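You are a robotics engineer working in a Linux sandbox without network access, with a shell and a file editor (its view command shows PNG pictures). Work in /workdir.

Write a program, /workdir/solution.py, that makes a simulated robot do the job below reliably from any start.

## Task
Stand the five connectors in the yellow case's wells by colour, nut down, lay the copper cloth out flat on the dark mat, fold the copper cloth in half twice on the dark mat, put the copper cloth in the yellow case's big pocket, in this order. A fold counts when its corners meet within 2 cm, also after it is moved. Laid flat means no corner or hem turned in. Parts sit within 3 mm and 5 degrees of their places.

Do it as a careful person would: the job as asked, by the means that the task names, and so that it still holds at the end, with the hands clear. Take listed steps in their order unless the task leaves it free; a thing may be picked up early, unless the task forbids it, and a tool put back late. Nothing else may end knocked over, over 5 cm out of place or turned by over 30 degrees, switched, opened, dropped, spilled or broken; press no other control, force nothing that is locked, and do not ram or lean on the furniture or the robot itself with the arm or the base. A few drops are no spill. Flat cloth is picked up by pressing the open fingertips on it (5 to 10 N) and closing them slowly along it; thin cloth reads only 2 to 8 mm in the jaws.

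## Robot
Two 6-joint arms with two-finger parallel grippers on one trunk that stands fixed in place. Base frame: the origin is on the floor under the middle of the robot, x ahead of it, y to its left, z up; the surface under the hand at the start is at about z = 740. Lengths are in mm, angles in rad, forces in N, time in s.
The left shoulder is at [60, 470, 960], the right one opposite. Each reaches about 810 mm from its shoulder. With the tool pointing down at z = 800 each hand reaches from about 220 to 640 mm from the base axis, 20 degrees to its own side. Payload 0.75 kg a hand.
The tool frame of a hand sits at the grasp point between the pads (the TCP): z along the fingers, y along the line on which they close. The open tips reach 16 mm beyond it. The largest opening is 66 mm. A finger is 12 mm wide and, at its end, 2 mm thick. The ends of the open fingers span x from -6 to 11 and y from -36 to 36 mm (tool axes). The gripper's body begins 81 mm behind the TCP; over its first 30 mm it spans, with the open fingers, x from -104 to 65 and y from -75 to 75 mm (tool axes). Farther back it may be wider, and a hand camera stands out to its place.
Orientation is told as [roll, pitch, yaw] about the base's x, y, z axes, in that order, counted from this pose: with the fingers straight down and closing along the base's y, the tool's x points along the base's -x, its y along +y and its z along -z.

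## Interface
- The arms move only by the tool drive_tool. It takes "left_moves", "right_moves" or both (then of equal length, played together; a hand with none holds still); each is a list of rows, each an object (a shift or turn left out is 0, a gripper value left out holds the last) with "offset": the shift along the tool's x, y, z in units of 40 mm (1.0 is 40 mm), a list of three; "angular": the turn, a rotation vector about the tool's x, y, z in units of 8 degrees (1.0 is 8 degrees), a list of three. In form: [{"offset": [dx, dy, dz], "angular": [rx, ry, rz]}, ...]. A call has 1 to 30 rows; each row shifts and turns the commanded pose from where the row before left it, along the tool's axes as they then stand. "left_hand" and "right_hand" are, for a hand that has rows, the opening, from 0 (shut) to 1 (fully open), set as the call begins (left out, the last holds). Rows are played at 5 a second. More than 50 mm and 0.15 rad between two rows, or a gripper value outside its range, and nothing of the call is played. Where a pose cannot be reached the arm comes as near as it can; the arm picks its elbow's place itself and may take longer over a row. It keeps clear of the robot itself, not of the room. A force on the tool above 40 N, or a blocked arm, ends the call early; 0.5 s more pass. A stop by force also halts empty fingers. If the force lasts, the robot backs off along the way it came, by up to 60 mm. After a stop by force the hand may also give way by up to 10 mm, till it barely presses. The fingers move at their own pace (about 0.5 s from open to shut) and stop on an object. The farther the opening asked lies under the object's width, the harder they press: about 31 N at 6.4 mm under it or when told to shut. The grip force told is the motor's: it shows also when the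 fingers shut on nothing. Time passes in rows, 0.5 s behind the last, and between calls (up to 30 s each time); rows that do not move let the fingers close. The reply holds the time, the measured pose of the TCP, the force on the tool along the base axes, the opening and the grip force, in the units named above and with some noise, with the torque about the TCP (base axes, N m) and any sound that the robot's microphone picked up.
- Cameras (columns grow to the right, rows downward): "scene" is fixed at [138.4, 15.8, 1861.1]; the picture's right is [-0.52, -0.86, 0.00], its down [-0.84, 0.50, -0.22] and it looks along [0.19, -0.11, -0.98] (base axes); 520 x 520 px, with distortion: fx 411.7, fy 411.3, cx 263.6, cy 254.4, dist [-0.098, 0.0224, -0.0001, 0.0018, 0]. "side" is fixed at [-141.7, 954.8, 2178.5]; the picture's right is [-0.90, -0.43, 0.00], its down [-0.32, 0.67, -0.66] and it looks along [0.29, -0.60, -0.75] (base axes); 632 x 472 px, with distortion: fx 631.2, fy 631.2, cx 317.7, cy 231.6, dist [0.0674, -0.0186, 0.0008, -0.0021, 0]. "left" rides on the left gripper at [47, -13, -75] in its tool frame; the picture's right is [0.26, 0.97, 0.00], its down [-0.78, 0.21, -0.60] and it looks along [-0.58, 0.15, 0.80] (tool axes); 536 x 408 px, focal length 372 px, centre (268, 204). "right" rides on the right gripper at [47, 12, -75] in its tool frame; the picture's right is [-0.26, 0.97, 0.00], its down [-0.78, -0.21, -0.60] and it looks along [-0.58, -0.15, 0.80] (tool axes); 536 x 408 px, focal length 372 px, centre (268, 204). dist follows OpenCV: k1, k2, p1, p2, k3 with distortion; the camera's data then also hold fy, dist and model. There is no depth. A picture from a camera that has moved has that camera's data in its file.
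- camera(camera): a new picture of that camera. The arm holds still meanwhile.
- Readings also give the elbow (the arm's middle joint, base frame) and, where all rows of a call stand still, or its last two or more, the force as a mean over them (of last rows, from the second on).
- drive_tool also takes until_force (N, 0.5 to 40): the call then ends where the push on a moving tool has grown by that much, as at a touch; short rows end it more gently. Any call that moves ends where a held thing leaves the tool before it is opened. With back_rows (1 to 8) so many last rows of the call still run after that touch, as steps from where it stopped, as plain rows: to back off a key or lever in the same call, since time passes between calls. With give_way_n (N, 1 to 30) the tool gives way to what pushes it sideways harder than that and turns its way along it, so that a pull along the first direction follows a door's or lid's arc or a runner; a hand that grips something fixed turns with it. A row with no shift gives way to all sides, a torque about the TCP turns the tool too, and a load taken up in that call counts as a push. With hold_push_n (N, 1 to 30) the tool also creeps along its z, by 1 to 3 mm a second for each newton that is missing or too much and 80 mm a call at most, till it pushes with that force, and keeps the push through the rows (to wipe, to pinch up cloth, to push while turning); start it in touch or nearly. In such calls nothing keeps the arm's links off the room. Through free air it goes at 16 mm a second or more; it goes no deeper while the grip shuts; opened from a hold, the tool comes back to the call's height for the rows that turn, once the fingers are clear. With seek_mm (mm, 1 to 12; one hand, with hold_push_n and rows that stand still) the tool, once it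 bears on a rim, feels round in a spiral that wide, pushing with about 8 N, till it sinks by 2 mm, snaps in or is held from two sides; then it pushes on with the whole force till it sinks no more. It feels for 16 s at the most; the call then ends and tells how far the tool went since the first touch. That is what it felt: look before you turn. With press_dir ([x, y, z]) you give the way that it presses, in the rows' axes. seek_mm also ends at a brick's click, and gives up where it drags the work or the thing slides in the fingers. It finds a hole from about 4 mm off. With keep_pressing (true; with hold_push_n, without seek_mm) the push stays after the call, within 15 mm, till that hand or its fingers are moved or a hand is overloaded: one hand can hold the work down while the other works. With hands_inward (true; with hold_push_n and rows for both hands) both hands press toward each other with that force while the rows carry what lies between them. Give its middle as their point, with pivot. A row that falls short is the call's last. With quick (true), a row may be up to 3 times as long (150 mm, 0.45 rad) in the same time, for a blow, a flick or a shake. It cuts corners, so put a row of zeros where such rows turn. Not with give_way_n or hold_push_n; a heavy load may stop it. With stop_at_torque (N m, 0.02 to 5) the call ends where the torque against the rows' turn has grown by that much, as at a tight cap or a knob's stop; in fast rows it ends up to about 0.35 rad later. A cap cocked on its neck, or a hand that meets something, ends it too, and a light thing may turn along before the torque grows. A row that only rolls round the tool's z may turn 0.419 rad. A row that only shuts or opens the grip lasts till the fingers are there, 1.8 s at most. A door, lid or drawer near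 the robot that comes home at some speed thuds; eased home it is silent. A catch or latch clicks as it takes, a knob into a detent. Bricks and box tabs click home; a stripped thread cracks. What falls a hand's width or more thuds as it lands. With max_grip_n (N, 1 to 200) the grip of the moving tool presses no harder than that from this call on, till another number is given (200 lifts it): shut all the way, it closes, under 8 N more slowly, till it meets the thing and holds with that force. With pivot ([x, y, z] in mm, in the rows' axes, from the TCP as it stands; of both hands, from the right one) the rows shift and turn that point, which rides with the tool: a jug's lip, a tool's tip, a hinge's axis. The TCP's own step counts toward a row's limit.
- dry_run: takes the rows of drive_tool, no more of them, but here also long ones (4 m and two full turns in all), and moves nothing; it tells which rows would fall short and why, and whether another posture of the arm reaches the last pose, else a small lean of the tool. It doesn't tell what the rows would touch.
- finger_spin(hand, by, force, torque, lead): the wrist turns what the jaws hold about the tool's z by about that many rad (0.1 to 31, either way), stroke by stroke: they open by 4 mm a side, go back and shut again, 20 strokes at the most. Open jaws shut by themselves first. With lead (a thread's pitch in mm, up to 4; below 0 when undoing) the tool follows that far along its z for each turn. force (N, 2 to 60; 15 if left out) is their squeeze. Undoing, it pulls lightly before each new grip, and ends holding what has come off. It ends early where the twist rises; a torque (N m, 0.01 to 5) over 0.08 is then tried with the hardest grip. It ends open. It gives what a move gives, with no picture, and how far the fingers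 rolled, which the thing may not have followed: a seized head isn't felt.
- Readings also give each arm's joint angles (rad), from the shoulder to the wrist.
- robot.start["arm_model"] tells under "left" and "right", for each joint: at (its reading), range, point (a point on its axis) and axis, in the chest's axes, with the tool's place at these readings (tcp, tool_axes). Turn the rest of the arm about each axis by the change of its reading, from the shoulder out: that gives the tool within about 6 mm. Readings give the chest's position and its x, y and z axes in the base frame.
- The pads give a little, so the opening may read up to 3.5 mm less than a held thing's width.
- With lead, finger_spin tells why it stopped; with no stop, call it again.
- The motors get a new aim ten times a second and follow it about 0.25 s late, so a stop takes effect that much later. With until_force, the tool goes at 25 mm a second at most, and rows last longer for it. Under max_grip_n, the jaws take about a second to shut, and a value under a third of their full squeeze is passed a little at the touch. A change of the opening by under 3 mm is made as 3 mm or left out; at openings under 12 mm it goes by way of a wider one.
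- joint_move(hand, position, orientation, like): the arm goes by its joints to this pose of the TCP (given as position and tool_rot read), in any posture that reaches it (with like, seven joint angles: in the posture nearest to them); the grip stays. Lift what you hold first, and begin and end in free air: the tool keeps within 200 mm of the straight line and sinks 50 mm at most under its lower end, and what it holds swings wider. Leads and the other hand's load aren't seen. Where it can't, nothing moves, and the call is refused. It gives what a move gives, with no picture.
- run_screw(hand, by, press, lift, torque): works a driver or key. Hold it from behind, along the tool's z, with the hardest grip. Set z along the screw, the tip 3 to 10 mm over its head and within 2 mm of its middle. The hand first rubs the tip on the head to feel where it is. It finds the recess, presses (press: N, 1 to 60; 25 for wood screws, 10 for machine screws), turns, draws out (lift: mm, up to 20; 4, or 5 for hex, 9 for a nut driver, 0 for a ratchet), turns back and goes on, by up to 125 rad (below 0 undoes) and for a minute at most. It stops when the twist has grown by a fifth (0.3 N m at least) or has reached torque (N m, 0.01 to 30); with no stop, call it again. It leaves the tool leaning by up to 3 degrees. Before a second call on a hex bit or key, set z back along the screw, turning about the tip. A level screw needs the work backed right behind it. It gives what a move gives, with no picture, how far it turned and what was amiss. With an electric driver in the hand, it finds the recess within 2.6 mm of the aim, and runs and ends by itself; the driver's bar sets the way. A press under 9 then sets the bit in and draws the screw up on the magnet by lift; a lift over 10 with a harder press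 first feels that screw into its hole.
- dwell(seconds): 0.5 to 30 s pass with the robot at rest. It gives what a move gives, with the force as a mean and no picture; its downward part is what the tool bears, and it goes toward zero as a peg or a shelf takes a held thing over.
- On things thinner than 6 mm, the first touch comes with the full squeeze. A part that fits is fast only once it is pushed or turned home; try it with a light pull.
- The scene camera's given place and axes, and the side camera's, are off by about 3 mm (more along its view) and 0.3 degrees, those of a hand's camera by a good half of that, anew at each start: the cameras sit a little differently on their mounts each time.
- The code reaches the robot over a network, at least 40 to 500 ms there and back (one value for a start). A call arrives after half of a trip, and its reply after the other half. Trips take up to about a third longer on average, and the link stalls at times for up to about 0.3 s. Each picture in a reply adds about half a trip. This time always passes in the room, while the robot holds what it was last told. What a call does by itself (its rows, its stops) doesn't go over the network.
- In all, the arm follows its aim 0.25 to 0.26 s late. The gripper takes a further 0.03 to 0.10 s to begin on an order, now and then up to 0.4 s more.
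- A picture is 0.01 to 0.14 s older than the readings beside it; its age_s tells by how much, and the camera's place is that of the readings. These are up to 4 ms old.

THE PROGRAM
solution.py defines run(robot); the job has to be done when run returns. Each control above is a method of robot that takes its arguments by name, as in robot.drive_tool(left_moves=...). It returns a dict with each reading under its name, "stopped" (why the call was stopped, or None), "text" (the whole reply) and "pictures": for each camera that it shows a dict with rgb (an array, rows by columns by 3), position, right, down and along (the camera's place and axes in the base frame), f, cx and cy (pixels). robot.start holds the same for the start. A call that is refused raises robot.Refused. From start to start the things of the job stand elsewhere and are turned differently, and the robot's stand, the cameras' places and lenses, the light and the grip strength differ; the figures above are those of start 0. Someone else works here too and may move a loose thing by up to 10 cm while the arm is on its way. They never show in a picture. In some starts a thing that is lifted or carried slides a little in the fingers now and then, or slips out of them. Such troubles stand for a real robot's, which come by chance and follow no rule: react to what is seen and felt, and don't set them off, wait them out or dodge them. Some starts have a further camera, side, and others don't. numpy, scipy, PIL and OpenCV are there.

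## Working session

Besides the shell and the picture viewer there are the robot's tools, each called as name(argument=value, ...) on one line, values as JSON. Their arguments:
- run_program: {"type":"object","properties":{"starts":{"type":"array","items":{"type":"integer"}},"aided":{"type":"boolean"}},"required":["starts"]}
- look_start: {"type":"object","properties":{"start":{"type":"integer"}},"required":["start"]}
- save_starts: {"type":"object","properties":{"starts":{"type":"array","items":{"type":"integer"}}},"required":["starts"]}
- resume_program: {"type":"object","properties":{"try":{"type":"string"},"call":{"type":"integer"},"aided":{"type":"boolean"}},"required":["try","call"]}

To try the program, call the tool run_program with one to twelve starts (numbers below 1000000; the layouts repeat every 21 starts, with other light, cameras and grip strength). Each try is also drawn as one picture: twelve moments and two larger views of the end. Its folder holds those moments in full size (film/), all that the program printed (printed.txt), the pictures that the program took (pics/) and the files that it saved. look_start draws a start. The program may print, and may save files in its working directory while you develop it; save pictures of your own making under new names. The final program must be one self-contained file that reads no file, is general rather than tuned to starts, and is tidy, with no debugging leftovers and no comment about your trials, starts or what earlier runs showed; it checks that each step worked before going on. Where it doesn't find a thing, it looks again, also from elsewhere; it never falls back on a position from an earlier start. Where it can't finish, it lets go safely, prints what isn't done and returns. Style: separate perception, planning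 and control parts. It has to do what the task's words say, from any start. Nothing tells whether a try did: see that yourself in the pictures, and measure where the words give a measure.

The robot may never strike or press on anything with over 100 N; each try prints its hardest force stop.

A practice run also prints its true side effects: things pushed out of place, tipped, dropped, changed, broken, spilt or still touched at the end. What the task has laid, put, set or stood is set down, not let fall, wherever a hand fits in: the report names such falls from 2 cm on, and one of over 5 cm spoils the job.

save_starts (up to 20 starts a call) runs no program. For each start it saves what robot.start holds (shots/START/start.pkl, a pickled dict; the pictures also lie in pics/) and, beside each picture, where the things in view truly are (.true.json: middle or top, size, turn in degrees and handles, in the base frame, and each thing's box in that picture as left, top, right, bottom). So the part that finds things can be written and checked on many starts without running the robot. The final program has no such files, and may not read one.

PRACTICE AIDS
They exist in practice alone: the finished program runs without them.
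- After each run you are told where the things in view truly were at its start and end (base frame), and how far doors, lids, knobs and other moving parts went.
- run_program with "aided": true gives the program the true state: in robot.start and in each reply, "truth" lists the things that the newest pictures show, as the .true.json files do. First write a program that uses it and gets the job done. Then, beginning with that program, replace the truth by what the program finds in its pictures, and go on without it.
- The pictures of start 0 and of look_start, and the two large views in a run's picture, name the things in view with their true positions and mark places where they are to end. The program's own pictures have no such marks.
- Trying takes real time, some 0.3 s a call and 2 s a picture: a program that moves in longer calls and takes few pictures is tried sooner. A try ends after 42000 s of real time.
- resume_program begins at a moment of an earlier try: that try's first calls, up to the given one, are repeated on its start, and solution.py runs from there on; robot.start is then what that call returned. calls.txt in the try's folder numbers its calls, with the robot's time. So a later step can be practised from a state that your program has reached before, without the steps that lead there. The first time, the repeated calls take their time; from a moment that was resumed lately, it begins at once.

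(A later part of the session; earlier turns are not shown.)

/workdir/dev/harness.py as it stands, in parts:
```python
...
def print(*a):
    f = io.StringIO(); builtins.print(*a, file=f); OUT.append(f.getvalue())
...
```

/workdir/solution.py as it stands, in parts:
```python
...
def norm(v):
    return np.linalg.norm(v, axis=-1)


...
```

run_program(starts=[292,293,294,295,296,297,298,299,300,301,302,303])

```text
start 292: the program ran to its end; ended at 1433 s after 848 calls; force stops 0; side effects: none; picture: runs/093_start292/film.png
truly, at the start (base frame, mm): red attenuator middle [233.0, -478.0, 768.0], turned 39.0 degrees; orange attenuator middle [247.0, -398.0, 768.0], turned -79.0 degrees; blue attenuator middle [223.0, -313.0, 768.0], turned -94.0 degrees; white finned load middle [384.0, -555.0, 769.0], turned 66.0 degrees; green stub aerial middle [242.0, -560.0, 780.0], turned 35.0 degrees; copper cloth middle [353.0, 261.0, 761.0], its own corners [[437.0, 315.0, 753.0], [353.0, 275.0, 741.0], [264.0, 173.0, 743.0], [426.0, 274.0, 741.0]], 18% lying open; dark mat top [430.0, -30.0, 742.0], turned -90.0 degrees; yellow case's big pocket top [465.0, -375.0, 744.0], turned -90.0 degrees; yellow case middle [435.0, -375.0, 757.0], turned -90.0 degrees
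truly, at the end (base frame, mm): red attenuator middle [318.0, -269.0, 778.0], turned 123.0 degrees; orange attenuator middle [319.0, -310.0, 778.0], turned -4.0 degrees; blue attenuator middle [320.0, -351.0, 778.0], turned -16.0 degrees; white finned load middle [320.0, -397.0, 779.0], turned 68.0 degrees; green stub aerial middle [322.0, -441.0, 790.0], turned -53.0 degrees; copper cloth middle [460.0, -379.0, 749.0], its own corners [[387.0, -302.0, 745.0], [392.0, -301.0, 760.0], [386.0, -297.0, 747.0], [392.0, -299.0, 746.0]], 26% lying open; dark mat top [430.0, -30.0, 742.0], turned -90.0 degrees; yellow case's big pocket top [463.0, -351.0, 744.0], turned -89.0 degrees
   81 s: seat white
  118 s: seat blue
  161 s: seat orange
  199 s: seat red
  237 s: seat green
  282 s: open_out: the cloth covers 17% of its size
  482 s: corners cut off by 1.7, 8.9, 1.3, 15.0 mm
  482 s: smooth: the cloth covers 102% of its size
  547 s: corners cut off by 1.8, 4.5, 1.3, 13.5 mm
  547 s: turn_over: the cloth covers 101% of its size
  635 s: corners cut off by 1.7, 0.0, 2.9, 2.5 mm
  635 s: halve: the cloth covers 103% of its size
  684 s: corners 9.1 and 12.2 mm apart
  684 s: quarter: the cloth covers 53% of its size
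  764 s: square_up: the cloth covers 26% of its size
  804 s: corners 18.9 mm apart, the top one off by [ -1. -18.]
  804 s: draw_top: the cloth covers 26% of its size
  828 s: corners 25.8 mm apart, the top one off by [-11. -15.]
  828 s: fetch: the cloth covers 27% of its size
  871 s: open_out: the cloth covers 32% of its size
 1110 s: corners cut off by 0.2, 13.4, 0.0, 2.2 mm
 1110 s: smooth: the cloth covers 103% of its size
 1154 s: corners cut off by 0.5, 0.5, 0.5, 1.7 mm
 1154 s: halve: the cloth covers 104% of its size
 1202 s: corners 6.8 and 3.4 mm apart
 1202 s: quarter: the cloth covers 52% of its size
 1288 s: square_up: the cloth covers 27% of its size
 1329 s: corners 17.8 mm apart, the top one off by [16. -2.]
 1329 s: draw_top: the cloth covers 27% of its size
 1354 s: corners 12.3 mm apart, the top one off by [ 9. -8.]
 1354 s: stow: the cloth covers 27% of its size
 1398 s: stow: the cloth covers 24% of its size
 1422 s: stopped in row 5 (right hand): the held thing left the tool; the commanded pose is now the measured one
 1430 s: corners 9.1 mm apart, the top one off by [ 7. -6.]
 1433 s: done

start 293: the program ran to its end; ended at 858 s after 512 calls; force stops 0; side effects: none; picture: runs/093_start293/film.png
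truly, at the start (base frame, mm): red attenuator middle [308.0, -556.0, 768.0], turned 43.0 degrees; orange attenuator middle [227.0, -360.0, 768.0], turned -122.0 degrees; blue attenuator middle [222.0, -280.0, 768.0], turned -91.0 degrees; white finned load middle [254.0, -453.0, 769.0], turned -92.0 degrees; green stub aerial middle [261.0, -313.0, 780.0], turned 127.0 degrees; copper cloth middle [410.0, 294.0, 760.0], its own corners [[468.0, 370.0, 744.0], [405.0, 307.0, 741.0], [325.0, 206.0, 741.0], [484.0, 346.0, 741.0]], 21% lying open; dark mat top [430.0, -30.0, 742.0], turned -90.0 degrees; yellow case's big pocket top [465.0, -375.0, 744.0], turned -90.0 degrees; yellow case middle [435.0, -375.0, 757.0], turned -90.0 degrees
truly, at the end (base frame, mm): red attenuator middle [319.0, -290.0, 778.0], turned 132.0 degrees; orange attenuator middle [318.0, -332.0, 778.0], turned -25.0 degrees; blue attenuator middle [319.0, -372.0, 778.0], turned -88.0 degrees; white finned load middle [319.0, -419.0, 779.0], turned 5.0 degrees; green stub aerial middle [319.0, -462.0, 790.0], turned 131.0 degrees; copper cloth middle [455.0, -390.0, 748.0], its own corners [[376.0, -318.0, 745.0], [379.0, -316.0, 747.0], [374.0, -314.0, 748.0], [380.0, -322.0, 760.0]], 26% lying open; dark mat top [430.0, -30.0, 742.0], turned -90.0 degrees; yellow case's big pocket top [462.0, -375.0, 744.0], turned -90.0 degrees
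  102 s: seat white
  111 s: the white connector is not as it was
  149 s: seat blue
  189 s: seat orange
  227 s: seat red
  271 s: seat green
  320 s: stand_up white
  390 s: seat white
  437 s: open_out: the cloth covers 19% of its size
  617 s: corners cut off by 3.0, 0.9, 0.3, 1.1 mm
  617 s: halve: the cloth covers 103% of its size
  665 s: corners 14.9 and 4.1 mm apart
  665 s: quarter: the cloth covers 53% of its size
  745 s: square_up: the cloth covers 27% of its size
  784 s: corners 23.4 mm apart, the top one off by [ -1. -20.]
  784 s: draw_top: the cloth covers 26% of its size
  808 s: corners 10.5 mm apart, the top one off by [10. -4.]
  808 s: stow: the cloth covers 27% of its size
  855 s: corners 11.5 mm apart, the top one off by [  3. -11.]
  858 s: done

start 294: the program ran to its end; ended at 2825 s after 1669 calls; force stops 0; side effects: none; picture: runs/093_start294/film.png
truly, at the start (base frame, mm): red attenuator middle [313.0, -580.0, 768.0], turned -94.0 degrees; orange attenuator middle [222.0, -409.0, 768.0], turned -172.0 degrees; blue attenuator middle [226.0, -301.0, 768.0], turned -99.0 degrees; white finned load middle [253.0, -523.0, 769.0], turned -159.0 degrees; green stub aerial middle [259.0, -344.0, 780.0], turned -52.0 degrees; copper cloth middle [429.0, 304.0, 762.0], its own corners [[524.0, 330.0, 741.0], [429.0, 302.0, 741.0], [327.0, 242.0, 741.0], [506.0, 333.0, 760.0]], 19% lying open; dark mat top [430.0, -30.0, 742.0], turned -90.0 degrees; yellow case's big pocket top [465.0, -375.0, 744.0], turned -90.0 degrees; yellow case middle [435.0, -375.0, 757.0], turned -90.0 degrees
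truly, at the end (base frame, mm): red attenuator middle [321.0, -292.0, 778.0], turned 15.0 degrees; orange attenuator middle [321.0, -333.0, 778.0], turned -95.0 degrees; blue attenuator middle [321.0, -374.0, 778.0], turned -71.0 degrees; white finned load middle [322.0, -421.0, 779.0], turned -159.0 degrees; green stub aerial middle [322.0, -464.0, 790.0], turned 31.0 degrees; copper cloth middle [460.0, -396.0, 749.0], its own corners [[394.0, -325.0, 745.0], [393.0, -315.0, 751.0], [380.0, -315.0, 748.0], [384.0, -323.0, 761.0]], 26% lying open; dark mat top [430.0, -30.0, 742.0], turned -90.0 degrees; yellow case's big pocket top [465.0, -376.0, 744.0], turned -90.0 degrees
h: the cloth covers 100% of its size
 1192 s: corners cut off by 0.3, 12.9, 0.0, 1.6 mm
 1192 s: turn_over: the cloth covers 102% of its size
 1259 s: corners cut off by 6.5, 0.0, 2.9, 1.9 mm
 1259 s: smooth: the cloth covers 103% of its size
 1301 s: corners cut off by 0.3, 0.0, 3.0, 1.7 mm
 1301 s: halve: the cloth covers 104% of its size
 1350 s: corners 5.0 and 8.4 mm apart
 1350 s: quarter: the cloth covers 53% of its size
 1430 s: square_up: the cloth covers 26% of its size
 1469 s: corners 12.1 mm apart, the top one off by [10. -5.]
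 1469 s: draw_top: the cloth covers 27% of its size
 1494 s: corners 11.3 mm apart, the top one off by [10. -6.]
 1494 s: fetch: the cloth covers 27% of its size
 1536 s: open_out: the cloth covers 34% of its size
 1713 s: the cloth has left the fingers
 1726 s: open_out: the cloth covers 20% of its size
 1875 s: lay_again: the cloth covers 99% of its size
 1961 s: corners cut off by 1.3, 0.0, 3.2, 5.3 mm
 1961 s: halve: the cloth covers 103% of its size
 2009 s: corners 8.4 and 5.7 mm apart
 2009 s: quarter: the cloth covers 52% of its size
 2090 s: square_up: the cloth covers 27% of its size
 2130 s: corners 37.8 mm apart, the top one off by [ 35. -15.]
 2130 s: draw_top: the cloth covers 28% of its size
 2156 s: corners 31.3 mm apart, the top one off by [30. -7.]
 2156 s: draw_top: the cloth covers 27% of its size
 2182 s: corners 9.7 mm apart, the top one off by [-2. -8.]
 2182 s: fetch: the cloth covers 26% of its size
 2224 s: open_out: the cloth covers 32% of its size
 2386 s: corners cut off by 10.7, -0.0, 0.6, 5.0 mm
 2386 s: smooth: the cloth covers 99% of its size
 2428 s: corners cut off by 12.4, 0.0, 1.3, 1.4 mm
 2428 s: turn_over: the cloth covers 100% of its size
 2515 s: corners cut off by 1.9, 4.3, 0.5, 10.5 mm
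 2515 s: smooth: the cloth covers 102% of its size
 2557 s: corners cut off by 1.8, 4.2, -0.0, 2.1 mm
 2557 s: halve: the cloth covers 102% of its size
 2605 s: corners 7.3 and 10.0 mm apart
 2605 s: quarter: the cloth covers 53% of its size
 2686 s: square_up: the cloth covers 26% of its size
 2726 s: corners 16.2 mm apart, the top one off by [  9. -14.]
 2726 s: draw_top: the cloth covers 26% of its size
 2750 s: corners 16.1 mm apart, the top one off by [15.  3.]
 2750 s: draw_top: the cloth covers 27% of its size
 2775 s: corners 14.1 mm apart, the top one off by [13.  2.]
 2775 s: stow: the cloth covers 27% of its size
 2822 s: corners 9.9 mm apart, the top one off by [ 6. -8.]
 2825 s: done

start 295: the program ran to its end; ended at 1240 s after 721 calls; force stops 0; side effects: none; picture: runs/093_start295/film.png
truly, at the start (base frame, mm): red attenuator middle [255.0, -479.0, 768.0], turned -88.0 degrees; orange attenuator middle [253.0, -360.0, 768.0], turned -36.0 degrees; blue attenuator middle [227.0, -282.0, 768.0], turned -95.0 degrees; white finned load middle [350.0, -569.0, 769.0], turned 108.0 degrees; green stub aerial middle [292.0, -560.0, 780.0], turned -145.0 degrees; copper cloth middle [443.0, 336.0, 757.0], its own corners [[533.0, 379.0, 741.0], [437.0, 352.0, 741.0], [334.0, 273.0, 741.0], [510.0, 322.0, 741.0]], 21% lying open; dark mat top [430.0, -30.0, 742.0], turned -90.0 degrees; yellow case's big pocket top [465.0, -375.0, 744.0], turned -90.0 degrees; yellow case middle [435.0, -375.0, 757.0], turned -90.0 degrees
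truly, at the end (base frame, mm): red attenuator middle [320.0, -295.0, 778.0], turned 0.0 degrees; orange attenuator middle [320.0, -336.0, 778.0], turned 25.0 degrees; blue attenuator middle [320.0, -377.0, 778.0], turned -17.0 degrees; white finned load middle [320.0, -424.0, 779.0], turned 105.0 degrees; green stub aerial middle [321.0, -467.0, 790.0], turned 146.0 degrees; copper cloth middle [457.0, -399.0, 748.0], its own corners [[382.0, -325.0, 753.0], [375.0, -333.0, 745.0], [380.0, -321.0, 745.0], [381.0, -321.0, 752.0]], 25% lying open; dark mat top [430.0, -30.0, 742.0], turned -90.0 degrees; yellow case's big pocket top [464.0, -379.0, 744.0], turned -90.0 degrees
  106 s: seat white
  150 s: seat blue
  199 s: seat orange
  235 s: seat red
  278 s: seat green
  332 s: open_out: the cloth covers 20% of its size
  526 s: corners cut off by 1.9, 0.5, 0.6, 1.7 mm
  526 s: halve: the cloth covers 104% of its size
  575 s: corners 6.1 and 3.7 mm apart
  575 s: quarter: the cloth covers 53% of its size
  658 s: square_up: the cloth covers 27% of its size
  699 s: corners 12.2 mm apart, the top one off by [11. -5.]
  699 s: draw_top: the cloth covers 27% of its size
  724 s: corners 8.2 mm apart, the top one off by [ 7. -4.]
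  724 s: fetch: the cloth covers 27% of its size
  768 s: open_out: the cloth covers 24% of its size
 1014 s: corners cut off by 1.8, 0.7, 3.3, 1.0 mm
 1014 s: halve: the cloth covers 104% of its size
 1064 s: corners 8.5 and 3.7 mm apart
 1064 s: quarter: the cloth covers 52% of its size
 1146 s: square_up: the cloth covers 27% of its size
 1188 s: corners 10.4 mm apart, the top one off by [ 9. -6.]
 1188 s: stow: the cloth covers 26% of its size
 1236 s: corners 14.1 mm apart, the top one off by [3. 7.]
 1240 s: done

start 296: the program ran to its end; ended at 839 s after 515 calls; force stops 0; side effects: none; picture: runs/093_start296/film.png
truly, at the start (base frame, mm): red attenuator middle [251.0, -373.0, 768.0], turned -73.0 degrees; orange attenuator middle [253.0, -451.0, 768.0], turned -97.0 degrees; blue attenuator middle [244.0, -270.0, 768.0], turned -95.0 degrees; white finned load middle [333.0, -562.0, 769.0], turned 32.0 degrees; green stub aerial middle [237.0, -318.0, 780.0], turned 74.0 degrees; copper cloth middle [402.0, 297.0, 759.0], its own corners [[458.0, 384.0, 741.0], [398.0, 311.0, 741.0], [334.0, 197.0, 741.0], [466.0, 361.0, 741.0]], 23% lying open; dark mat top [430.0, -30.0, 742.0], turned -90.0 degrees; yellow case's big pocket top [465.0, -375.0, 744.0], turned -90.0 degrees; yellow case middle [435.0, -375.0, 757.0], turned -90.0 degrees; leaflet middle [789.0, 22.0, 873.0], turned -94.0 degrees
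truly, at the end (base frame, mm): red attenuator middle [321.0, -295.0, 778.0], turned -5.0 degrees; orange attenuator middle [321.0, -337.0, 778.0], turned -17.0 degrees; blue attenuator middle [321.0, -378.0, 778.0], turned -72.0 degrees; white finned load middle [322.0, -425.0, 779.0], turned 32.0 degrees; green stub aerial middle [323.0, -467.0, 790.0], turned -15.0 degrees; copper cloth middle [461.0, -392.0, 748.0], its own corners [[390.0, -311.0, 746.0], [391.0, -315.0, 745.0], [384.0, -317.0, 755.0], [387.0, -311.0, 748.0]], 26% lying open; dark mat top [430.0, -30.0, 742.0], turned -90.0 degrees; yellow case's big pocket top [465.0, -378.0, 744.0], turned -89.0 degrees
   78 s: seat white
  113 s: seat blue
  146 s: seat orange
  184 s: seat red
  227 s: seat green
  273 s: open_out: the cloth covers 21% of its size
  432 s: corners cut off by 1.0, 5.8, 1.3, 1.3 mm
  432 s: smooth: the cloth covers 104% of its size
  473 s: corners cut off by 0.7, 21.7, 1.0, 1.1 mm
  473 s: turn_over: the cloth covers 102% of its size
  556 s: corners cut off by 15.4, 1.0, 0.5, 5.1 mm
  556 s: smooth: the cloth covers 102% of its size
  597 s: corners cut off by 2.6, 0.8, 0.6, 5.2 mm
  597 s: halve: the cloth covers 104% of its size
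  644 s: corners 5.8 and 7.5 mm apart
  644 s: quarter: the cloth covers 53% of its size
  727 s: square_up: the cloth covers 28% of its size
  766 s: corners 20.3 mm apart, the top one off by [ -5. -18.]
  766 s: draw_top: the cloth covers 28% of its size
  789 s: corners 14.2 mm apart, the top one off by [-6. -5.]
  789 s: stow: the cloth covers 27% of its size
  836 s: corners 7.8 mm apart, the top one off by [-4. -6.]
  839 s: done

start 297: the program ran to its end; ended at 4123 s after 2601 calls; force stops 0; side effects: none; picture: runs/093_start297/film.png
truly, at the start (base frame, mm): red attenuator middle [417.0, -635.0, 768.0], turned -1.0 degrees; orange attenuator middle [291.0, -512.0, 768.0], turned -87.0 degrees; blue attenuator middle [296.0, -447.0, 768.0], turned 178.0 degrees; white finned load middle [381.0, -587.0, 769.0], turned -72.0 degrees; green stub aerial middle [304.0, -318.0, 780.0], turned 170.0 degrees; copper cloth middle [471.0, 295.0, 761.0], its own corners [[546.0, 360.0, 749.0], [461.0, 302.0, 741.0], [380.0, 218.0, 741.0], [530.0, 288.0, 752.0]], 17% lying open; dark mat top [480.0, -80.0, 742.0], turned -90.0 degrees; yellow case's big pocket top [515.0, -425.0, 744.0], turned -90.0 degrees; yellow case middle [485.0, -425.0, 757.0], turned -90.0 degrees
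truly, at the end (base frame, mm): red attenuator middle [373.0, -342.0, 778.0], turned 110.0 degrees; orange attenuator middle [373.0, -383.0, 778.0], turned -163.0 degrees; blue attenuator middle [373.0, -424.0, 778.0], turned 177.0 degrees; white finned load middle [374.0, -471.0, 779.0], turned -56.0 degrees; green stub aerial middle [374.0, -514.0, 790.0], turned 167.0 degrees; copper cloth middle [510.0, -448.0, 749.0], its own corners [[434.0, -377.0, 746.0], [434.0, -369.0, 757.0], [431.0, -373.0, 758.0], [432.0, -378.0, 745.0]], 27% lying open; dark mat top [480.0, -80.0, 742.0], turned -90.0 degrees; yellow case's big pocket top [517.0, -426.0, 744.0], turned -90.0 degrees
ff by 5.5, 8.6, 2.6, 2.8 mm
 2003 s: smooth: the cloth covers 101% of its size
 2056 s: corners cut off by 1.8, 9.4, 2.7, 3.5 mm
 2056 s: turn_over: the cloth covers 102% of its size
 2136 s: corners cut off by 11.6, 0.7, 8.4, 8.4 mm
 2136 s: smooth: the cloth covers 97% of its size
 2209 s: corners cut off by 6.5, 0.5, 5.3, 3.2 mm
 2209 s: turn_over: the cloth covers 103% of its size
 2288 s: corners cut off by 1.1, 2.9, 4.2, 1.5 mm
 2288 s: halve: the cloth covers 103% of its size
 2333 s: corners 11.5 and 5.0 mm apart
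 2333 s: quarter: the cloth covers 53% of its size
 2409 s: square_up: the cloth covers 27% of its size
 2446 s: corners 41.3 mm apart, the top one off by [34. 12.]
 2446 s: fetch: the cloth covers 27% of its size
 2498 s: open_out: the cloth covers 20% of its size
 2721 s: corners cut off by 0.8, 0.0, 0.9, 1.4 mm
 2721 s: halve: the cloth covers 103% of its size
 2766 s: corners 6.0 and 2.8 mm apart
 2766 s: quarter: the cloth covers 53% of its size
 2842 s: square_up: the cloth covers 25% of its size
 2879 s: corners 21.5 mm apart, the top one off by [  2. -21.]
 2879 s: draw_top: the cloth covers 26% of its size
 2902 s: corners 18.3 mm apart, the top one off by [ -1. -18.]
 2902 s: draw_top: the cloth covers 27% of its size
 2924 s: corners 12.3 mm apart, the top one off by [ -3. -11.]
 2924 s: stow: the cloth covers 27% of its size
 2968 s: corners 23.5 mm apart, the top one off by [ -8. -22.]
 2968 s: fetch: the cloth covers 24% of its size
 3015 s: open_out: the cloth covers 16% of its size
 3206 s: open_out: the cloth covers 50% of its size
 3206 s: the cloth is out of reach
 3207 s: fetch: the cloth covers 50% of its size
 3272 s: open_out: the cloth covers 46% of its size
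 3515 s: lay_again: the cloth covers 92% of its size
 3578 s: corners cut off by 1.2, 0.5, 1.0, 1.0 mm
 3578 s: halve: the cloth covers 104% of its size
 3621 s: corners 28.2 and 8.7 mm apart
 3621 s: fetch: the cloth covers 53% of its size
 3664 s: open_out: the cloth covers 38% of its size
 3798 s: lay_again: the cloth covers 98% of its size
 3877 s: corners cut off by 1.2, 0.9, 2.6, 0.6 mm
 3877 s: halve: the cloth covers 102% of its size
 3943 s: corners 4.2 and 9.8 mm apart
 3943 s: quarter: the cloth covers 52% of its size
 4038 s: square_up: the cloth covers 26% of its size
 4076 s: corners 17.0 mm apart, the top one off by [ 1. -1.]
 4076 s: stow: the cloth covers 26% of its size
 4120 s: corners 11.1 mm apart, the top one off by [-3. -0.]
 4122 s: done

start 298: the program ran to its end; ended at 682 s after 446 calls; force stops 0; side effects: none; picture: runs/093_start298/film.png
truly, at the start (base frame, mm): red attenuator middle [281.0, -480.0, 768.0], turned -136.0 degrees; orange attenuator middle [444.0, -532.0, 768.0], turned -56.0 degrees; blue attenuator middle [289.0, -281.0, 768.0], turned -80.0 degrees; white finned load middle [378.0, -529.0, 769.0], turned -111.0 degrees; green stub aerial middle [285.0, -369.0, 780.0], turned -108.0 degrees; copper cloth middle [451.0, 274.0, 759.0], its own corners [[503.0, 358.0, 750.0], [448.0, 286.0, 741.0], [365.0, 184.0, 741.0], [534.0, 336.0, 741.0]], 24% lying open; dark mat top [480.0, -30.0, 742.0], turned -90.0 degrees; yellow case's big pocket top [515.0, -375.0, 744.0], turned -90.0 degrees; yellow case middle [485.0, -375.0, 757.0], turned -90.0 degrees
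truly, at the end (base frame, mm): red attenuator middle [366.0, -291.0, 778.0], turned -41.0 degrees; orange attenuator middle [366.0, -332.0, 778.0], turned 36.0 degrees; blue attenuator middle [366.0, -373.0, 778.0], turned -31.0 degrees; white finned load middle [368.0, -420.0, 779.0], turned -109.0 degrees; green stub aerial middle [368.0, -463.0, 790.0], turned -45.0 degrees; copper cloth middle [510.0, -391.0, 749.0], its own corners [[434.0, -310.0, 745.0], [439.0, -309.0, 753.0], [446.0, -311.0, 755.0], [445.0, -312.0, 756.0]], 26% lying open; dark mat top [480.0, -30.0, 742.0], turned -90.0 degrees; yellow case's big pocket top [510.0, -374.0, 744.0], turned -89.0 degrees
   74 s: seat white
  106 s: seat blue
  150 s: seat orange
  211 s: seat red
  248 s: seat green
  289 s: open_out: the cloth covers 22% of its size
  457 s: corners cut off by 2.3, 0.0, 2.4, 0.7 mm
  457 s: halve: the cloth covers 104% of its size
  502 s: corners 7.4 and 2.6 mm apart
  502 s: quarter: the cloth covers 52% of its size
  577 s: square_up: the cloth covers 27% of its size
  614 s: corners 15.2 mm apart, the top one off by [10. -4.]
  614 s: draw_top: the cloth covers 27% of its size
  635 s: corners 13.2 mm apart, the top one off by [ 7. -0.]
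  635 s: stow: the cloth covers 27% of its size
  679 s: corners 11.6 mm apart, the top one off by [11. -3.]
  682 s: done

start 299: the program ran to its end; ended at 4105 s after 2273 calls; force stops 0; side effects: none; picture: runs/093_start299/film.png
truly, at the start (base frame, mm): red attenuator middle [241.0, -361.0, 768.0], turned -16.0 degrees; orange attenuator middle [259.0, -409.0, 768.0], turned -100.0 degrees; blue attenuator middle [241.0, -274.0, 768.0], turned -85.0 degrees; white finned load middle [241.0, -494.0, 769.0], turned 85.0 degrees; green stub aerial middle [238.0, -315.0, 780.0], turned -85.0 degrees; copper cloth middle [439.0, 307.0, 761.0], its own corners [[519.0, 359.0, 741.0], [435.0, 323.0, 741.0], [351.0, 230.0, 741.0], [489.0, 298.0, 741.0]], 19% lying open; dark mat top [430.0, -30.0, 742.0], turned -90.0 degrees; yellow case's big pocket top [465.0, -375.0, 744.0], turned -90.0 degrees; yellow case middle [435.0, -375.0, 757.0], turned -90.0 degrees
truly, at the end (base frame, mm): red attenuator middle [321.0, -290.0, 778.0], turned 116.0 degrees; orange attenuator middle [321.0, -331.0, 778.0], turned -27.0 degrees; blue attenuator middle [321.0, -372.0, 778.0], turned -72.0 degrees; white finned load middle [321.0, -419.0, 779.0], turned 82.0 degrees; green stub aerial middle [321.0, -462.0, 790.0], turned -177.0 degrees; copper cloth middle [350.0, 232.0, 747.0], its own corners [[418.0, 158.0, 747.0], [358.0, 298.0, 762.0], [345.0, 125.0, 744.0], [338.0, 35.0, 743.0]], 48% lying open; dark mat top [430.0, -30.0, 742.0], turned -90.0 degrees; yellow case's big pocket top [464.0, -375.0, 744.0], turned -90.0 degrees
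s: fetch: the cloth covers 52% of its size
 2125 s: open_out: the cloth covers 58% of its size
 2302 s: corners cut off by 12.2, 0.5, 6.2, 0.3 mm
 2302 s: smooth: the cloth covers 103% of its size
 2367 s: corners cut off by 12.9, 1.2, 0.5, 0.9 mm
 2367 s: turn_over: the cloth covers 102% of its size
 2455 s: corners cut off by 0.5, 4.4, 7.8, 0.5 mm
 2455 s: smooth: the cloth covers 103% of its size
 2499 s: corners cut off by 0.0, 4.5, 5.5, 0.5 mm
 2499 s: halve: the cloth covers 103% of its size
 2548 s: corners 4.6 and 2.0 mm apart
 2548 s: quarter: the cloth covers 52% of its size
 2631 s: fetch: the cloth covers 28% of its size
 2677 s: open_out: the cloth covers 41% of its size
 2842 s: corners cut off by 2.8, 7.4, 0.4, 2.9 mm
 2842 s: smooth: the cloth covers 99% of its size
 2887 s: corners cut off by 3.4, 0.5, 0.9, 2.7 mm
 2887 s: halve: the cloth covers 101% of its size
 2937 s: corners 4.6 and 20.1 mm apart
 2937 s: fetch: the cloth covers 52% of its size
 2984 s: open_out: the cloth covers 32% of its size
 3039 s: stopped in row 4 (right hand): the held thing left the tool; the commanded pose is now the measured one
 3058 s: open_out: the cloth covers 29% of its size
 3058 s: the cloth is out of reach
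 3060 s: fetch: the cloth covers 29% of its size
 3108 s: open_out: the cloth covers 18% of its size
 3224 s: no second corner shows
 3230 s: open_out: the cloth covers 41% of its size
 3414 s: corners cut off by 2.0, 8.3, 2.3, 2.6 mm
 3414 s: smooth: the cloth covers 103% of its size
 3457 s: corners cut off by 0.7, 2.7, 2.7, 2.7 mm
 3457 s: halve: the cloth covers 104% of its size
 3507 s: corners 15.4 and 14.0 mm apart
 3507 s: fetch: the cloth covers 52% of its size
 3573 s: open_out: the cloth covers 29% of its size
 3734 s: corners cut off by 8.2, 0.7, 0.5, 0.5 mm
 3734 s: smooth: the cloth covers 102% of its size
 3777 s: corners cut off by 11.5, 0.3, 0.3, 0.5 mm
 3777 s: turn_over: the cloth covers 102% of its size
 3863 s: corners cut off by 0.3, 2.7, 1.1, 1.2 mm
 3863 s: halve: the cloth covers 102% of its size
 3912 s: corners 4.3 and 5.7 mm apart
 3912 s: quarter: the cloth covers 52% of its size
 3997 s: square_up: the cloth covers 26% of its size
 4038 s: corners 22.4 mm apart, the top one off by [14. -6.]
 4038 s: draw_top: the cloth covers 26% of its size
 4062 s: corners 19.9 mm apart, the top one off by [ 4. -2.]
 4062 s: fetch: the cloth covers 27% of its size
 4105 s: not done: the cloth does not lie folded twice in the pocket

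start 300: the program ran to its end; ended at 2950 s after 1653 calls; force stops 0; side effects: none; picture: runs/093_start300/film.png
truly, at the start (base frame, mm): red attenuator middle [363.0, -630.0, 768.0], turned 31.0 degrees; orange attenuator middle [332.0, -526.0, 768.0], turned -166.0 degrees; blue attenuator middle [253.0, -270.0, 768.0], turned -111.0 degrees; white finned load middle [235.0, -417.0, 769.0], turned 37.0 degrees; green stub aerial middle [257.0, -331.0, 780.0], turned -91.0 degrees; copper cloth middle [365.0, 285.0, 761.0], its own corners [[471.0, 327.0, 760.0], [373.0, 290.0, 741.0], [246.0, 245.0, 741.0], [435.0, 310.0, 766.0]], 21% lying open; dark mat top [430.0, -30.0, 742.0], turned -90.0 degrees; yellow case's big pocket top [465.0, -375.0, 744.0], turned -90.0 degrees; yellow case middle [435.0, -375.0, 757.0], turned -90.0 degrees
truly, at the end (base frame, mm): red attenuator middle [323.0, -289.0, 778.0], turned 144.0 degrees; orange attenuator middle [323.0, -330.0, 778.0], turned -79.0 degrees; blue attenuator middle [323.0, -371.0, 778.0], turned -42.0 degrees; white finned load middle [322.0, -419.0, 779.0], turned 35.0 degrees; green stub aerial middle [323.0, -461.0, 790.0], turned -16.0 degrees; copper cloth middle [459.0, -396.0, 748.0], its own corners [[381.0, -322.0, 753.0], [380.0, -323.0, 745.0], [379.0, -320.0, 746.0], [383.0, -316.0, 748.0]], 26% lying open; dark mat top [430.0, -30.0, 742.0], turned -90.0 degrees; yellow case's big pocket top [466.0, -375.0, 744.0], turned -90.0 degrees
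3 s: corners 7.6 and 2.8 mm apart
  563 s: quarter: the cloth covers 52% of its size
  653 s: square_up: the cloth covers 27% of its size
  693 s: corners 45.8 mm apart, the top one off by [ -7. -33.]
  693 s: fetch: the cloth covers 28% of its size
  738 s: open_out: the cloth covers 24% of its size
  980 s: corners cut off by 1.4, 0.4, 0.8, 2.8 mm
  980 s: halve: the cloth covers 102% of its size
 1048 s: fetch: the cloth covers 54% of its size
 1092 s: open_out: the cloth covers 31% of its size
 1278 s: corners cut off by -0.0, 0.5, 0.7, 1.1 mm
 1278 s: halve: the cloth covers 101% of its size
 1346 s: fetch: the cloth covers 54% of its size
 1410 s: open_out: the cloth covers 42% of its size
 1576 s: corners cut off by 0.5, 1.4, 0.7, 0.4 mm
 1576 s: halve: the cloth covers 103% of its size
 1646 s: corners 2.8 and 4.2 mm apart
 1646 s: quarter: the cloth covers 52% of its size
 1728 s: square_up: the cloth covers 27% of its size
 1768 s: corners 19.1 mm apart, the top one off by [11.  5.]
 1768 s: draw_top: the cloth covers 28% of its size
 1792 s: corners 14.5 mm apart, the top one off by [2. 6.]
 1792 s: fetch: the cloth covers 27% of its size
 1838 s: open_out: the cloth covers 43% of its size
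 2029 s: lay_again: the cloth covers 76% of its size
 2098 s: corners cut off by 1.3, 0.6, 0.0, 1.9 mm
 2098 s: halve: the cloth covers 103% of its size
 2148 s: corners 3.1 and 6.0 mm apart
 2148 s: quarter: the cloth covers 52% of its size
 2231 s: square_up: the cloth covers 25% of its size
 2272 s: corners 23.8 mm apart, the top one off by [ -2. -23.]
 2272 s: draw_top: the cloth covers 26% of its size
 2297 s: corners 21.1 mm apart, the top one off by [ -5. -20.]
 2297 s: draw_top: the cloth covers 26% of its size
 2321 s: corners 22.7 mm apart, the top one off by [-5. -8.]
 2321 s: fetch: the cloth covers 27% of its size
 2364 s: open_out: the cloth covers 35% of its size
 2613 s: lay_again: the cloth covers 99% of its size
 2702 s: corners cut off by 0.5, 0.0, 3.8, 2.5 mm
 2702 s: halve: the cloth covers 103% of its size
 2750 s: corners 5.9 and 3.3 mm apart
 2750 s: quarter: the cloth covers 52% of its size
 2834 s: square_up: the cloth covers 27% of its size
 2874 s: corners 16.3 mm apart, the top one off by [ 12. -11.]
 2874 s: draw_top: the cloth covers 27% of its size
 2898 s: corners 11.4 mm apart, the top one off by [-1. -2.]
 2898 s: stow: the cloth covers 27% of its size
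 2946 s: corners 7.1 mm apart, the top one off by [-0. -3.]
 2950 s: done

start 301: the program ran to its end; ended at 3210 s after 2058 calls; force stops 0; side effects: none; picture: runs/093_start301/film.png
truly, at the start (base frame, mm): red attenuator middle [284.0, -481.0, 768.0], turned 99.0 degrees; orange attenuator middle [291.0, -554.0, 768.0], turned 72.0 degrees; blue attenuator middle [291.0, -317.0, 768.0], turned 33.0 degrees; white finned load middle [342.0, -613.0, 769.0], turned 69.0 degrees; green stub aerial middle [286.0, -374.0, 780.0], turned -111.0 degrees; copper cloth middle [446.0, 298.0, 762.0], its own corners [[521.0, 363.0, 744.0], [442.0, 302.0, 741.0], [377.0, 201.0, 741.0], [519.0, 336.0, 742.0]], 19% lying open; dark mat top [480.0, -80.0, 742.0], turned -90.0 degrees; yellow case's big pocket top [515.0, -425.0, 744.0], turned -90.0 degrees; yellow case middle [485.0, -425.0, 757.0], turned -90.0 degrees
truly, at the end (base frame, mm): red attenuator middle [372.0, -339.0, 778.0], turned -173.0 degrees; orange attenuator middle [372.0, -380.0, 778.0], turned 12.0 degrees; blue attenuator middle [372.0, -422.0, 778.0], turned 65.0 degrees; white finned load middle [372.0, -468.0, 779.0], turned 71.0 degrees; green stub aerial middle [372.0, -512.0, 790.0], turned -45.0 degrees; copper cloth middle [510.0, -447.0, 749.0], its own corners [[435.0, -369.0, 745.0], [429.0, -369.0, 757.0], [430.0, -378.0, 764.0], [433.0, -379.0, 745.0]], 27% lying open; dark mat top [480.0, -80.0, 742.0], turned -90.0 degrees; yellow case's big pocket top [516.0, -425.0, 744.0], turned -90.0 degrees
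7.1, 1.1, 6.5 mm
 1340 s: smooth: the cloth covers 103% of its size
 1387 s: lay_again: the cloth covers 103% of its size
 1469 s: corners cut off by 8.1, 2.2, 1.0, 8.5 mm
 1469 s: smooth: the cloth covers 100% of its size
 1528 s: corners cut off by 6.4, 2.8, 1.3, 5.1 mm
 1528 s: turn_over: the cloth covers 103% of its size
 1611 s: corners cut off by 0.5, 3.7, 3.1, 11.5 mm
 1611 s: smooth: the cloth covers 103% of its size
 1650 s: corners cut off by 0.7, 1.3, 4.6, 3.0 mm
 1650 s: halve: the cloth covers 104% of its size
 1695 s: corners 15.7 and 23.1 mm apart
 1695 s: fetch: the cloth covers 52% of its size
 1754 s: open_out: the cloth covers 31% of its size
 1959 s: corners cut off by 1.3, 6.0, 5.0, 0.5 mm
 1959 s: smooth: the cloth covers 102% of its size
 1998 s: corners cut off by 1.0, 2.6, 4.9, 0.5 mm
 1998 s: halve: the cloth covers 102% of its size
 2042 s: stopped in row 5 (left hand): the held thing left the tool; the commanded pose is now the measured one
 2059 s: fetch: the cloth covers 52% of its size
 2100 s: open_out: the cloth covers 25% of its size
 2206 s: no second corner shows
 2212 s: open_out: the cloth covers 27% of its size
 2393 s: corners cut off by 1.3, 4.5, 0.0, 0.4 mm
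 2393 s: halve: the cloth covers 103% of its size
 2437 s: corners 9.1 and 5.0 mm apart
 2437 s: quarter: the cloth covers 53% of its size
 2511 s: square_up: the cloth covers 26% of its size
 2548 s: corners 20.5 mm apart, the top one off by [  2. -14.]
 2548 s: draw_top: the cloth covers 27% of its size
 2571 s: corners 20.4 mm apart, the top one off by [ -2. -20.]
 2571 s: draw_top: the cloth covers 28% of its size
 2593 s: corners 19.1 mm apart, the top one off by [ -4. -18.]
 2593 s: fetch: the cloth covers 28% of its size
 2661 s: open_out: the cloth covers 19% of its size
 2856 s: lay_again: the cloth covers 89% of its size
 2936 s: corners cut off by 2.3, 6.3, 1.0, 3.3 mm
 2936 s: smooth: the cloth covers 103% of its size
 2978 s: corners cut off by 2.8, 3.7, 0.5, 4.5 mm
 2978 s: halve: the cloth covers 102% of its size
 3023 s: corners 14.7 and 7.0 mm apart
 3023 s: quarter: the cloth covers 53% of its size
 3103 s: square_up: the cloth covers 26% of its size
 3142 s: corners 21.1 mm apart, the top one off by [ -3. -15.]
 3142 s: draw_top: the cloth covers 27% of its size
 3165 s: corners 16.3 mm apart, the top one off by [-5. -8.]
 3165 s: stow: the cloth covers 27% of its size
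 3207 s: corners 11.7 mm apart, the top one off by [-2. -9.]
 3210 s: done

start 302: the program ran to its end; ended at 1642 s after 1017 calls; force stops 0; side effects: none; picture: runs/093_start302/film.png
truly, at the start (base frame, mm): red attenuator middle [316.0, -553.0, 768.0], turned 145.0 degrees; orange attenuator middle [228.0, -382.0, 768.0], turned -102.0 degrees; blue attenuator middle [251.0, -270.0, 768.0], turned -72.0 degrees; white finned load middle [248.0, -507.0, 769.0], turned -63.0 degrees; green stub aerial middle [252.0, -315.0, 780.0], turned -121.0 degrees; copper cloth middle [384.0, 288.0, 761.0], its own corners [[430.0, 375.0, 753.0], [382.0, 299.0, 741.0], [318.0, 186.0, 741.0], [440.0, 306.0, 748.0]], 20% lying open; dark mat top [430.0, -30.0, 742.0], turned -90.0 degrees; yellow case's big pocket top [465.0, -375.0, 744.0], turned -90.0 degrees; yellow case middle [435.0, -375.0, 757.0], turned -90.0 degrees
truly, at the end (base frame, mm): red attenuator middle [321.0, -289.0, 778.0], turned -111.0 degrees; orange attenuator middle [321.0, -331.0, 778.0], turned -21.0 degrees; blue attenuator middle [322.0, -371.0, 778.0], turned -61.0 degrees; white finned load middle [322.0, -418.0, 779.0], turned -62.0 degrees; green stub aerial middle [321.0, -461.0, 790.0], turned -58.0 degrees; copper cloth middle [462.0, -388.0, 748.0], its own corners [[383.0, -317.0, 757.0], [384.0, -310.0, 747.0], [386.0, -313.0, 747.0], [386.0, -312.0, 745.0]], 27% lying open; dark mat top [430.0, -30.0, 742.0], turned -90.0 degrees; yellow case's big pocket top [465.0, -374.0, 744.0], turned -90.0 degrees
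   78 s: seat white
  118 s: seat blue
  154 s: seat orange
  193 s: seat red
  232 s: seat green
  282 s: open_out: the cloth covers 19% of its size
  502 s: lay_again: the cloth covers 82% of its size
  574 s: lay_again: the cloth covers 88% of its size
  646 s: lay_again: the cloth covers 89% of its size
  719 s: lay_again: the cloth covers 89% of its size
  791 s: lay_again: the cloth covers 98% of its size
  855 s: corners cut off by 1.0, 0.5, 0.5, 1.5 mm
  855 s: halve: the cloth covers 102% of its size
  918 s: corners 6.0 and 3.7 mm apart
  918 s: quarter: the cloth covers 52% of its size
  996 s: square_up: the cloth covers 27% of its size
 1034 s: corners 24.9 mm apart, the top one off by [19. -2.]
 1034 s: draw_top: the cloth covers 28% of its size
 1058 s: corners 16.1 mm apart, the top one off by [ 6. -4.]
 1058 s: fetch: the cloth covers 27% of its size
 1098 s: open_out: the cloth covers 41% of its size
 1258 s: lay_again: the cloth covers 91% of its size
 1309 s: lay_again: the cloth covers 97% of its size
 1390 s: corners cut off by 17.2, 0.9, 0.0, 0.5 mm
 1390 s: smooth: the cloth covers 102% of its size
 1431 s: corners cut off by 4.1, 0.9, 0.0, 1.0 mm
 1431 s: halve: the cloth covers 100% of its size
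 1477 s: corners 4.2 and 10.6 mm apart
 1477 s: quarter: the cloth covers 53% of its size
 1555 s: square_up: the cloth covers 26% of its size
 1594 s: corners 8.1 mm apart, the top one off by [-1. -7.]
 1594 s: stow: the cloth covers 26% of its size
 1639 s: corners 9.2 mm apart, the top one off by [-1. -8.]
 1642 s: done

start 303: the program ran to its end; ended at 1129 s after 736 calls; force stops 0; side effects: none; picture: runs/093_start303/film.png
truly, at the start (base frame, mm): red attenuator middle [290.0, -597.0, 768.0], turned -3.0 degrees; orange attenuator middle [230.0, -367.0, 768.0], turned 110.0 degrees; blue attenuator middle [242.0, -275.0, 768.0], turned -104.0 degrees; white finned load middle [339.0, -549.0, 769.0], turned -81.0 degrees; green stub aerial middle [232.0, -323.0, 780.0], turned -105.0 degrees; copper cloth middle [467.0, 310.0, 759.0], its own corners [[514.0, 401.0, 744.0], [465.0, 325.0, 741.0], [407.0, 205.0, 741.0], [538.0, 373.0, 741.0]], 23% lying open; dark mat top [430.0, -30.0, 742.0], turned -90.0 degrees; yellow case's big pocket top [465.0, -375.0, 744.0], turned -90.0 degrees; yellow case middle [435.0, -375.0, 757.0], turned -90.0 degrees
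truly, at the end (base frame, mm): red attenuator middle [311.0, -298.0, 778.0], turned 111.0 degrees; orange attenuator middle [312.0, -340.0, 778.0], turned -32.0 degrees; blue attenuator middle [313.0, -380.0, 778.0], turned -69.0 degrees; white finned load middle [316.0, -427.0, 779.0], turned -78.0 degrees; green stub aerial middle [317.0, -470.0, 790.0], turned 169.0 degrees; copper cloth middle [453.0, -391.0, 747.0], its own corners [[368.0, -326.0, 751.0], [368.0, -319.0, 749.0], [373.0, -318.0, 748.0], [373.0, -321.0, 745.0]], 27% lying open; dark mat top [430.0, -30.0, 742.0], turned -90.0 degrees; yellow case's big pocket top [457.0, -378.0, 744.0], turned -88.0 degrees
   74 s: seat white
  105 s: seat blue
  136 s: seat orange
  200 s: the orange connector does not go into its well
  220 s: seat orange
  256 s: seat red
  291 s: seat green
  331 s: open_out: the cloth covers 21% of its size
  498 s: corners cut off by 2.2, 0.9, 1.0, 0.7 mm
  498 s: halve: the cloth covers 104% of its size
  543 s: corners 8.7 and 4.2 mm apart
  543 s: quarter: the cloth covers 52% of its size
  618 s: square_up: the cloth covers 26% of its size
  656 s: corners 31.9 mm apart, the top one off by [  5. -31.]
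  656 s: draw_top: the cloth covers 26% of its size
  676 s: corners 31.3 mm apart, the top one off by [  0. -30.]
  676 s: draw_top: the cloth covers 27% of its size
  698 s: corners 32.7 mm apart, the top one off by [ -1. -32.]
  698 s: fetch: the cloth covers 27% of its size
  738 s: open_out: the cloth covers 49% of its size
  902 s: corners cut off by 2.6, 0.0, 0.4, 0.0 mm
  902 s: halve: the cloth covers 102% of its size
  947 s: corners 7.5 and 4.3 mm apart
  947 s: quarter: the cloth covers 51% of its size
 1025 s: square_up: the cloth covers 26% of its size
 1062 s: corners 12.8 mm apart, the top one off by [  3. -12.]
 1062 s: draw_top: the cloth covers 27% of its size
 1084 s: corners 9.2 mm apart, the top one off by [-2. -8.]
 1084 s: stow: the cloth covers 27% of its size
 1126 s: corners 6.7 mm apart, the top one off by [-2. -5.]
 1129 s: done
```

```bash
cd /workdir; cp old/solution_092_long.py solution.py; diff runs/093_start292/solution.py solution.py; python3 -c "
import ast;ast.parse(open('solution.py').read());import solution;print('imports, run:',callable(solution.run))"; rm -rf __pycache__
grep -nE "open\(|pickle|truth|imwrite|\.save\(|[Ss]tart [0-9]|trial|debug|TODO" solution.py
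python3 - <<'EOF'
import numpy as np,glob,re
E={292:[[387,-302,745],[392,-301,760],[386,-297,747],[392,-299,746]],293:[[376,-318,745],[379,-316,747],[374,-314,748],[380,-322,760]],
294:[[394,-325,745],[393,-315,751],[380,-315,748],[384,-323,761]],295:[[382,-325,753],[375,-333,745],[380,-321,745],[381,-321,752]],
296:[[390,-311,746],[391,-315,745],[384,-317,755],[387,-311,748]],297:[[434,-377,746],[434,-369,757],[431,-373,758],[432,-378,745]],
298:[[434,-310,745],[439,-309,753],[446,-311,755],[445,-312,756]],299:[[418,158,747],[358,298,762],[345,125,744],[338,35,743]],
300:[[381,-322,753],[380,-323,745],[379,-320,746],[383,-316,748]],301:[[435,-369,745],[429,-369,757],[430,-378,764],[433,-379,745]],
302:[[383,-317,757],[384,-310,747],[386,-313,747],[386,-312,745]],303:[[368,-326,751],[368,-319,749],[373,-318,748],[373,-321,745]]}
for s,c in E.items():
    c=np.array(c,float); d=c[:,None]-c; t=open(f'runs/093_start{s}/printed.txt').read()
    print(s,'3d %.1f'%np.linalg.norm(d,axis=2).max(),'flat %.1f'%np.linalg.norm(d[...,:2],axis=2).max(),'slips',len(re.findall('left the (tool|fingers)',t)),'blocked',t.count('blocked'),'tow',t.count(' tow:'),'stand_up',t.count('stand_up'))
EOF
```

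```text
2655c2655
<     PATIENCE = np.array([4100.0, 8400.0])
---
>     PATIENCE = np.array([12000.0, 32000.0])
imports, run: True
292 3d 15.8 flat 7.2 slips 1 blocked 0 tow 0 stand_up 0
293 3d 16.0 flat 10.0 slips 0 blocked 0 tow 0 stand_up 1
294 3d 19.0 flat 17.2 slips 1 blocked 0 tow 0 stand_up 0
295 3d 15.1 flat 13.4 slips 0 blocked 0 tow 0 stand_up 0
296 3d 12.4 flat 8.5 slips 0 blocked 0 tow 0 stand_up 0
297 3d 15.1 flat 9.2 slips 2 blocked 0 tow 0 stand_up 1
298 3d 15.7 flat 12.0 slips 0 blocked 0 tow 0 stand_up 0
299 3d 264.4 flat 263.8 slips 1 blocked 0 tow 0 stand_up 0
300 3d 8.2 flat 7.6 slips 0 blocked 0 tow 0 stand_up 0
301 3d 21.6 flat 10.8 slips 1 blocked 0 tow 0 stand_up 0
302 3d 13.3 flat 7.1 slips 0 blocked 0 tow 0 stand_up 0
303 3d 9.9 flat 9.4 slips 0 blocked 0 tow 0 stand_up 0
```

View /workdir/runs/093_start301/film.png

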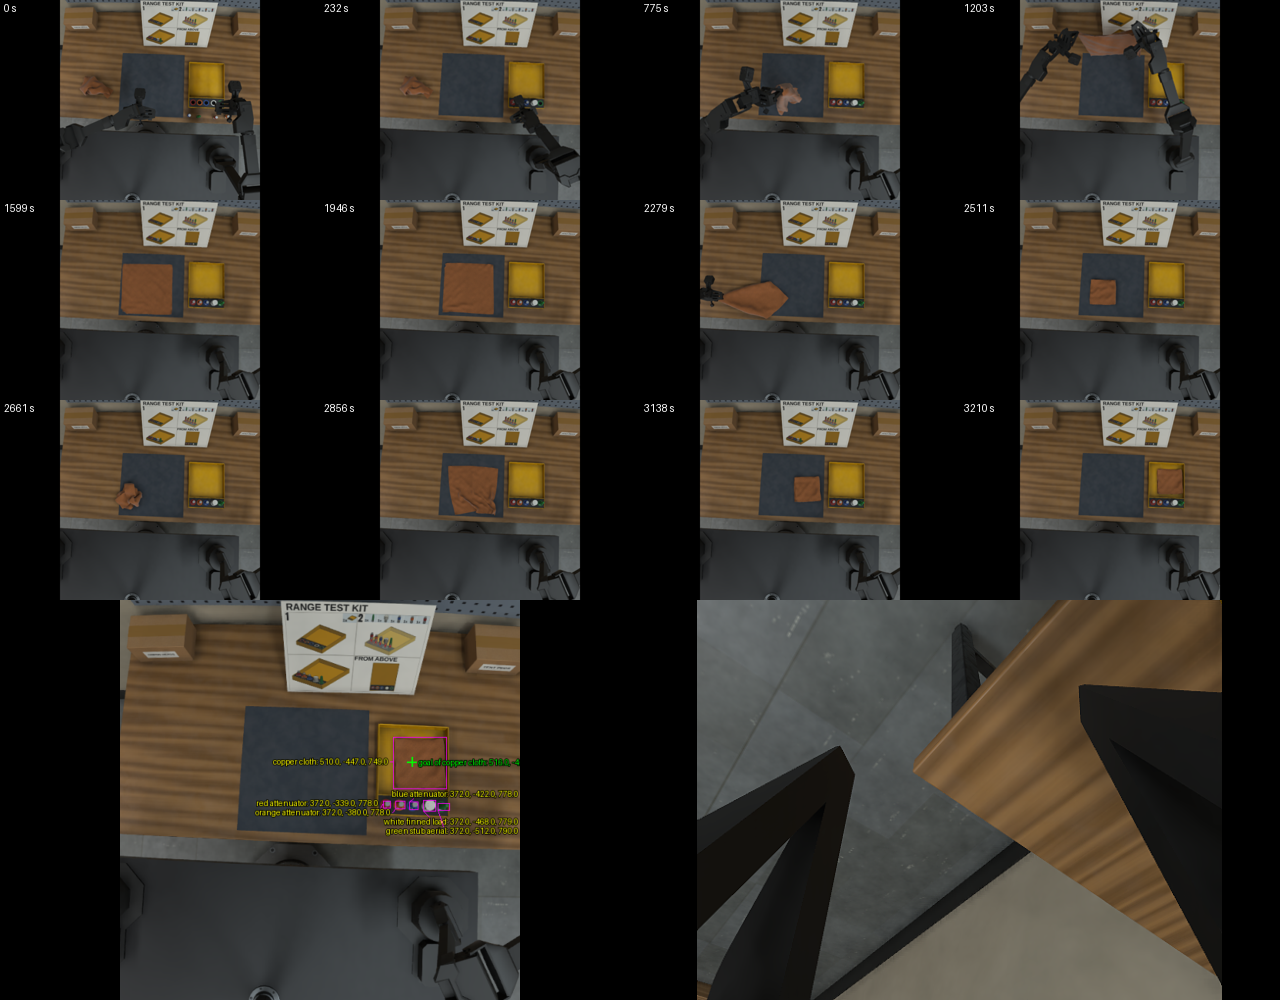

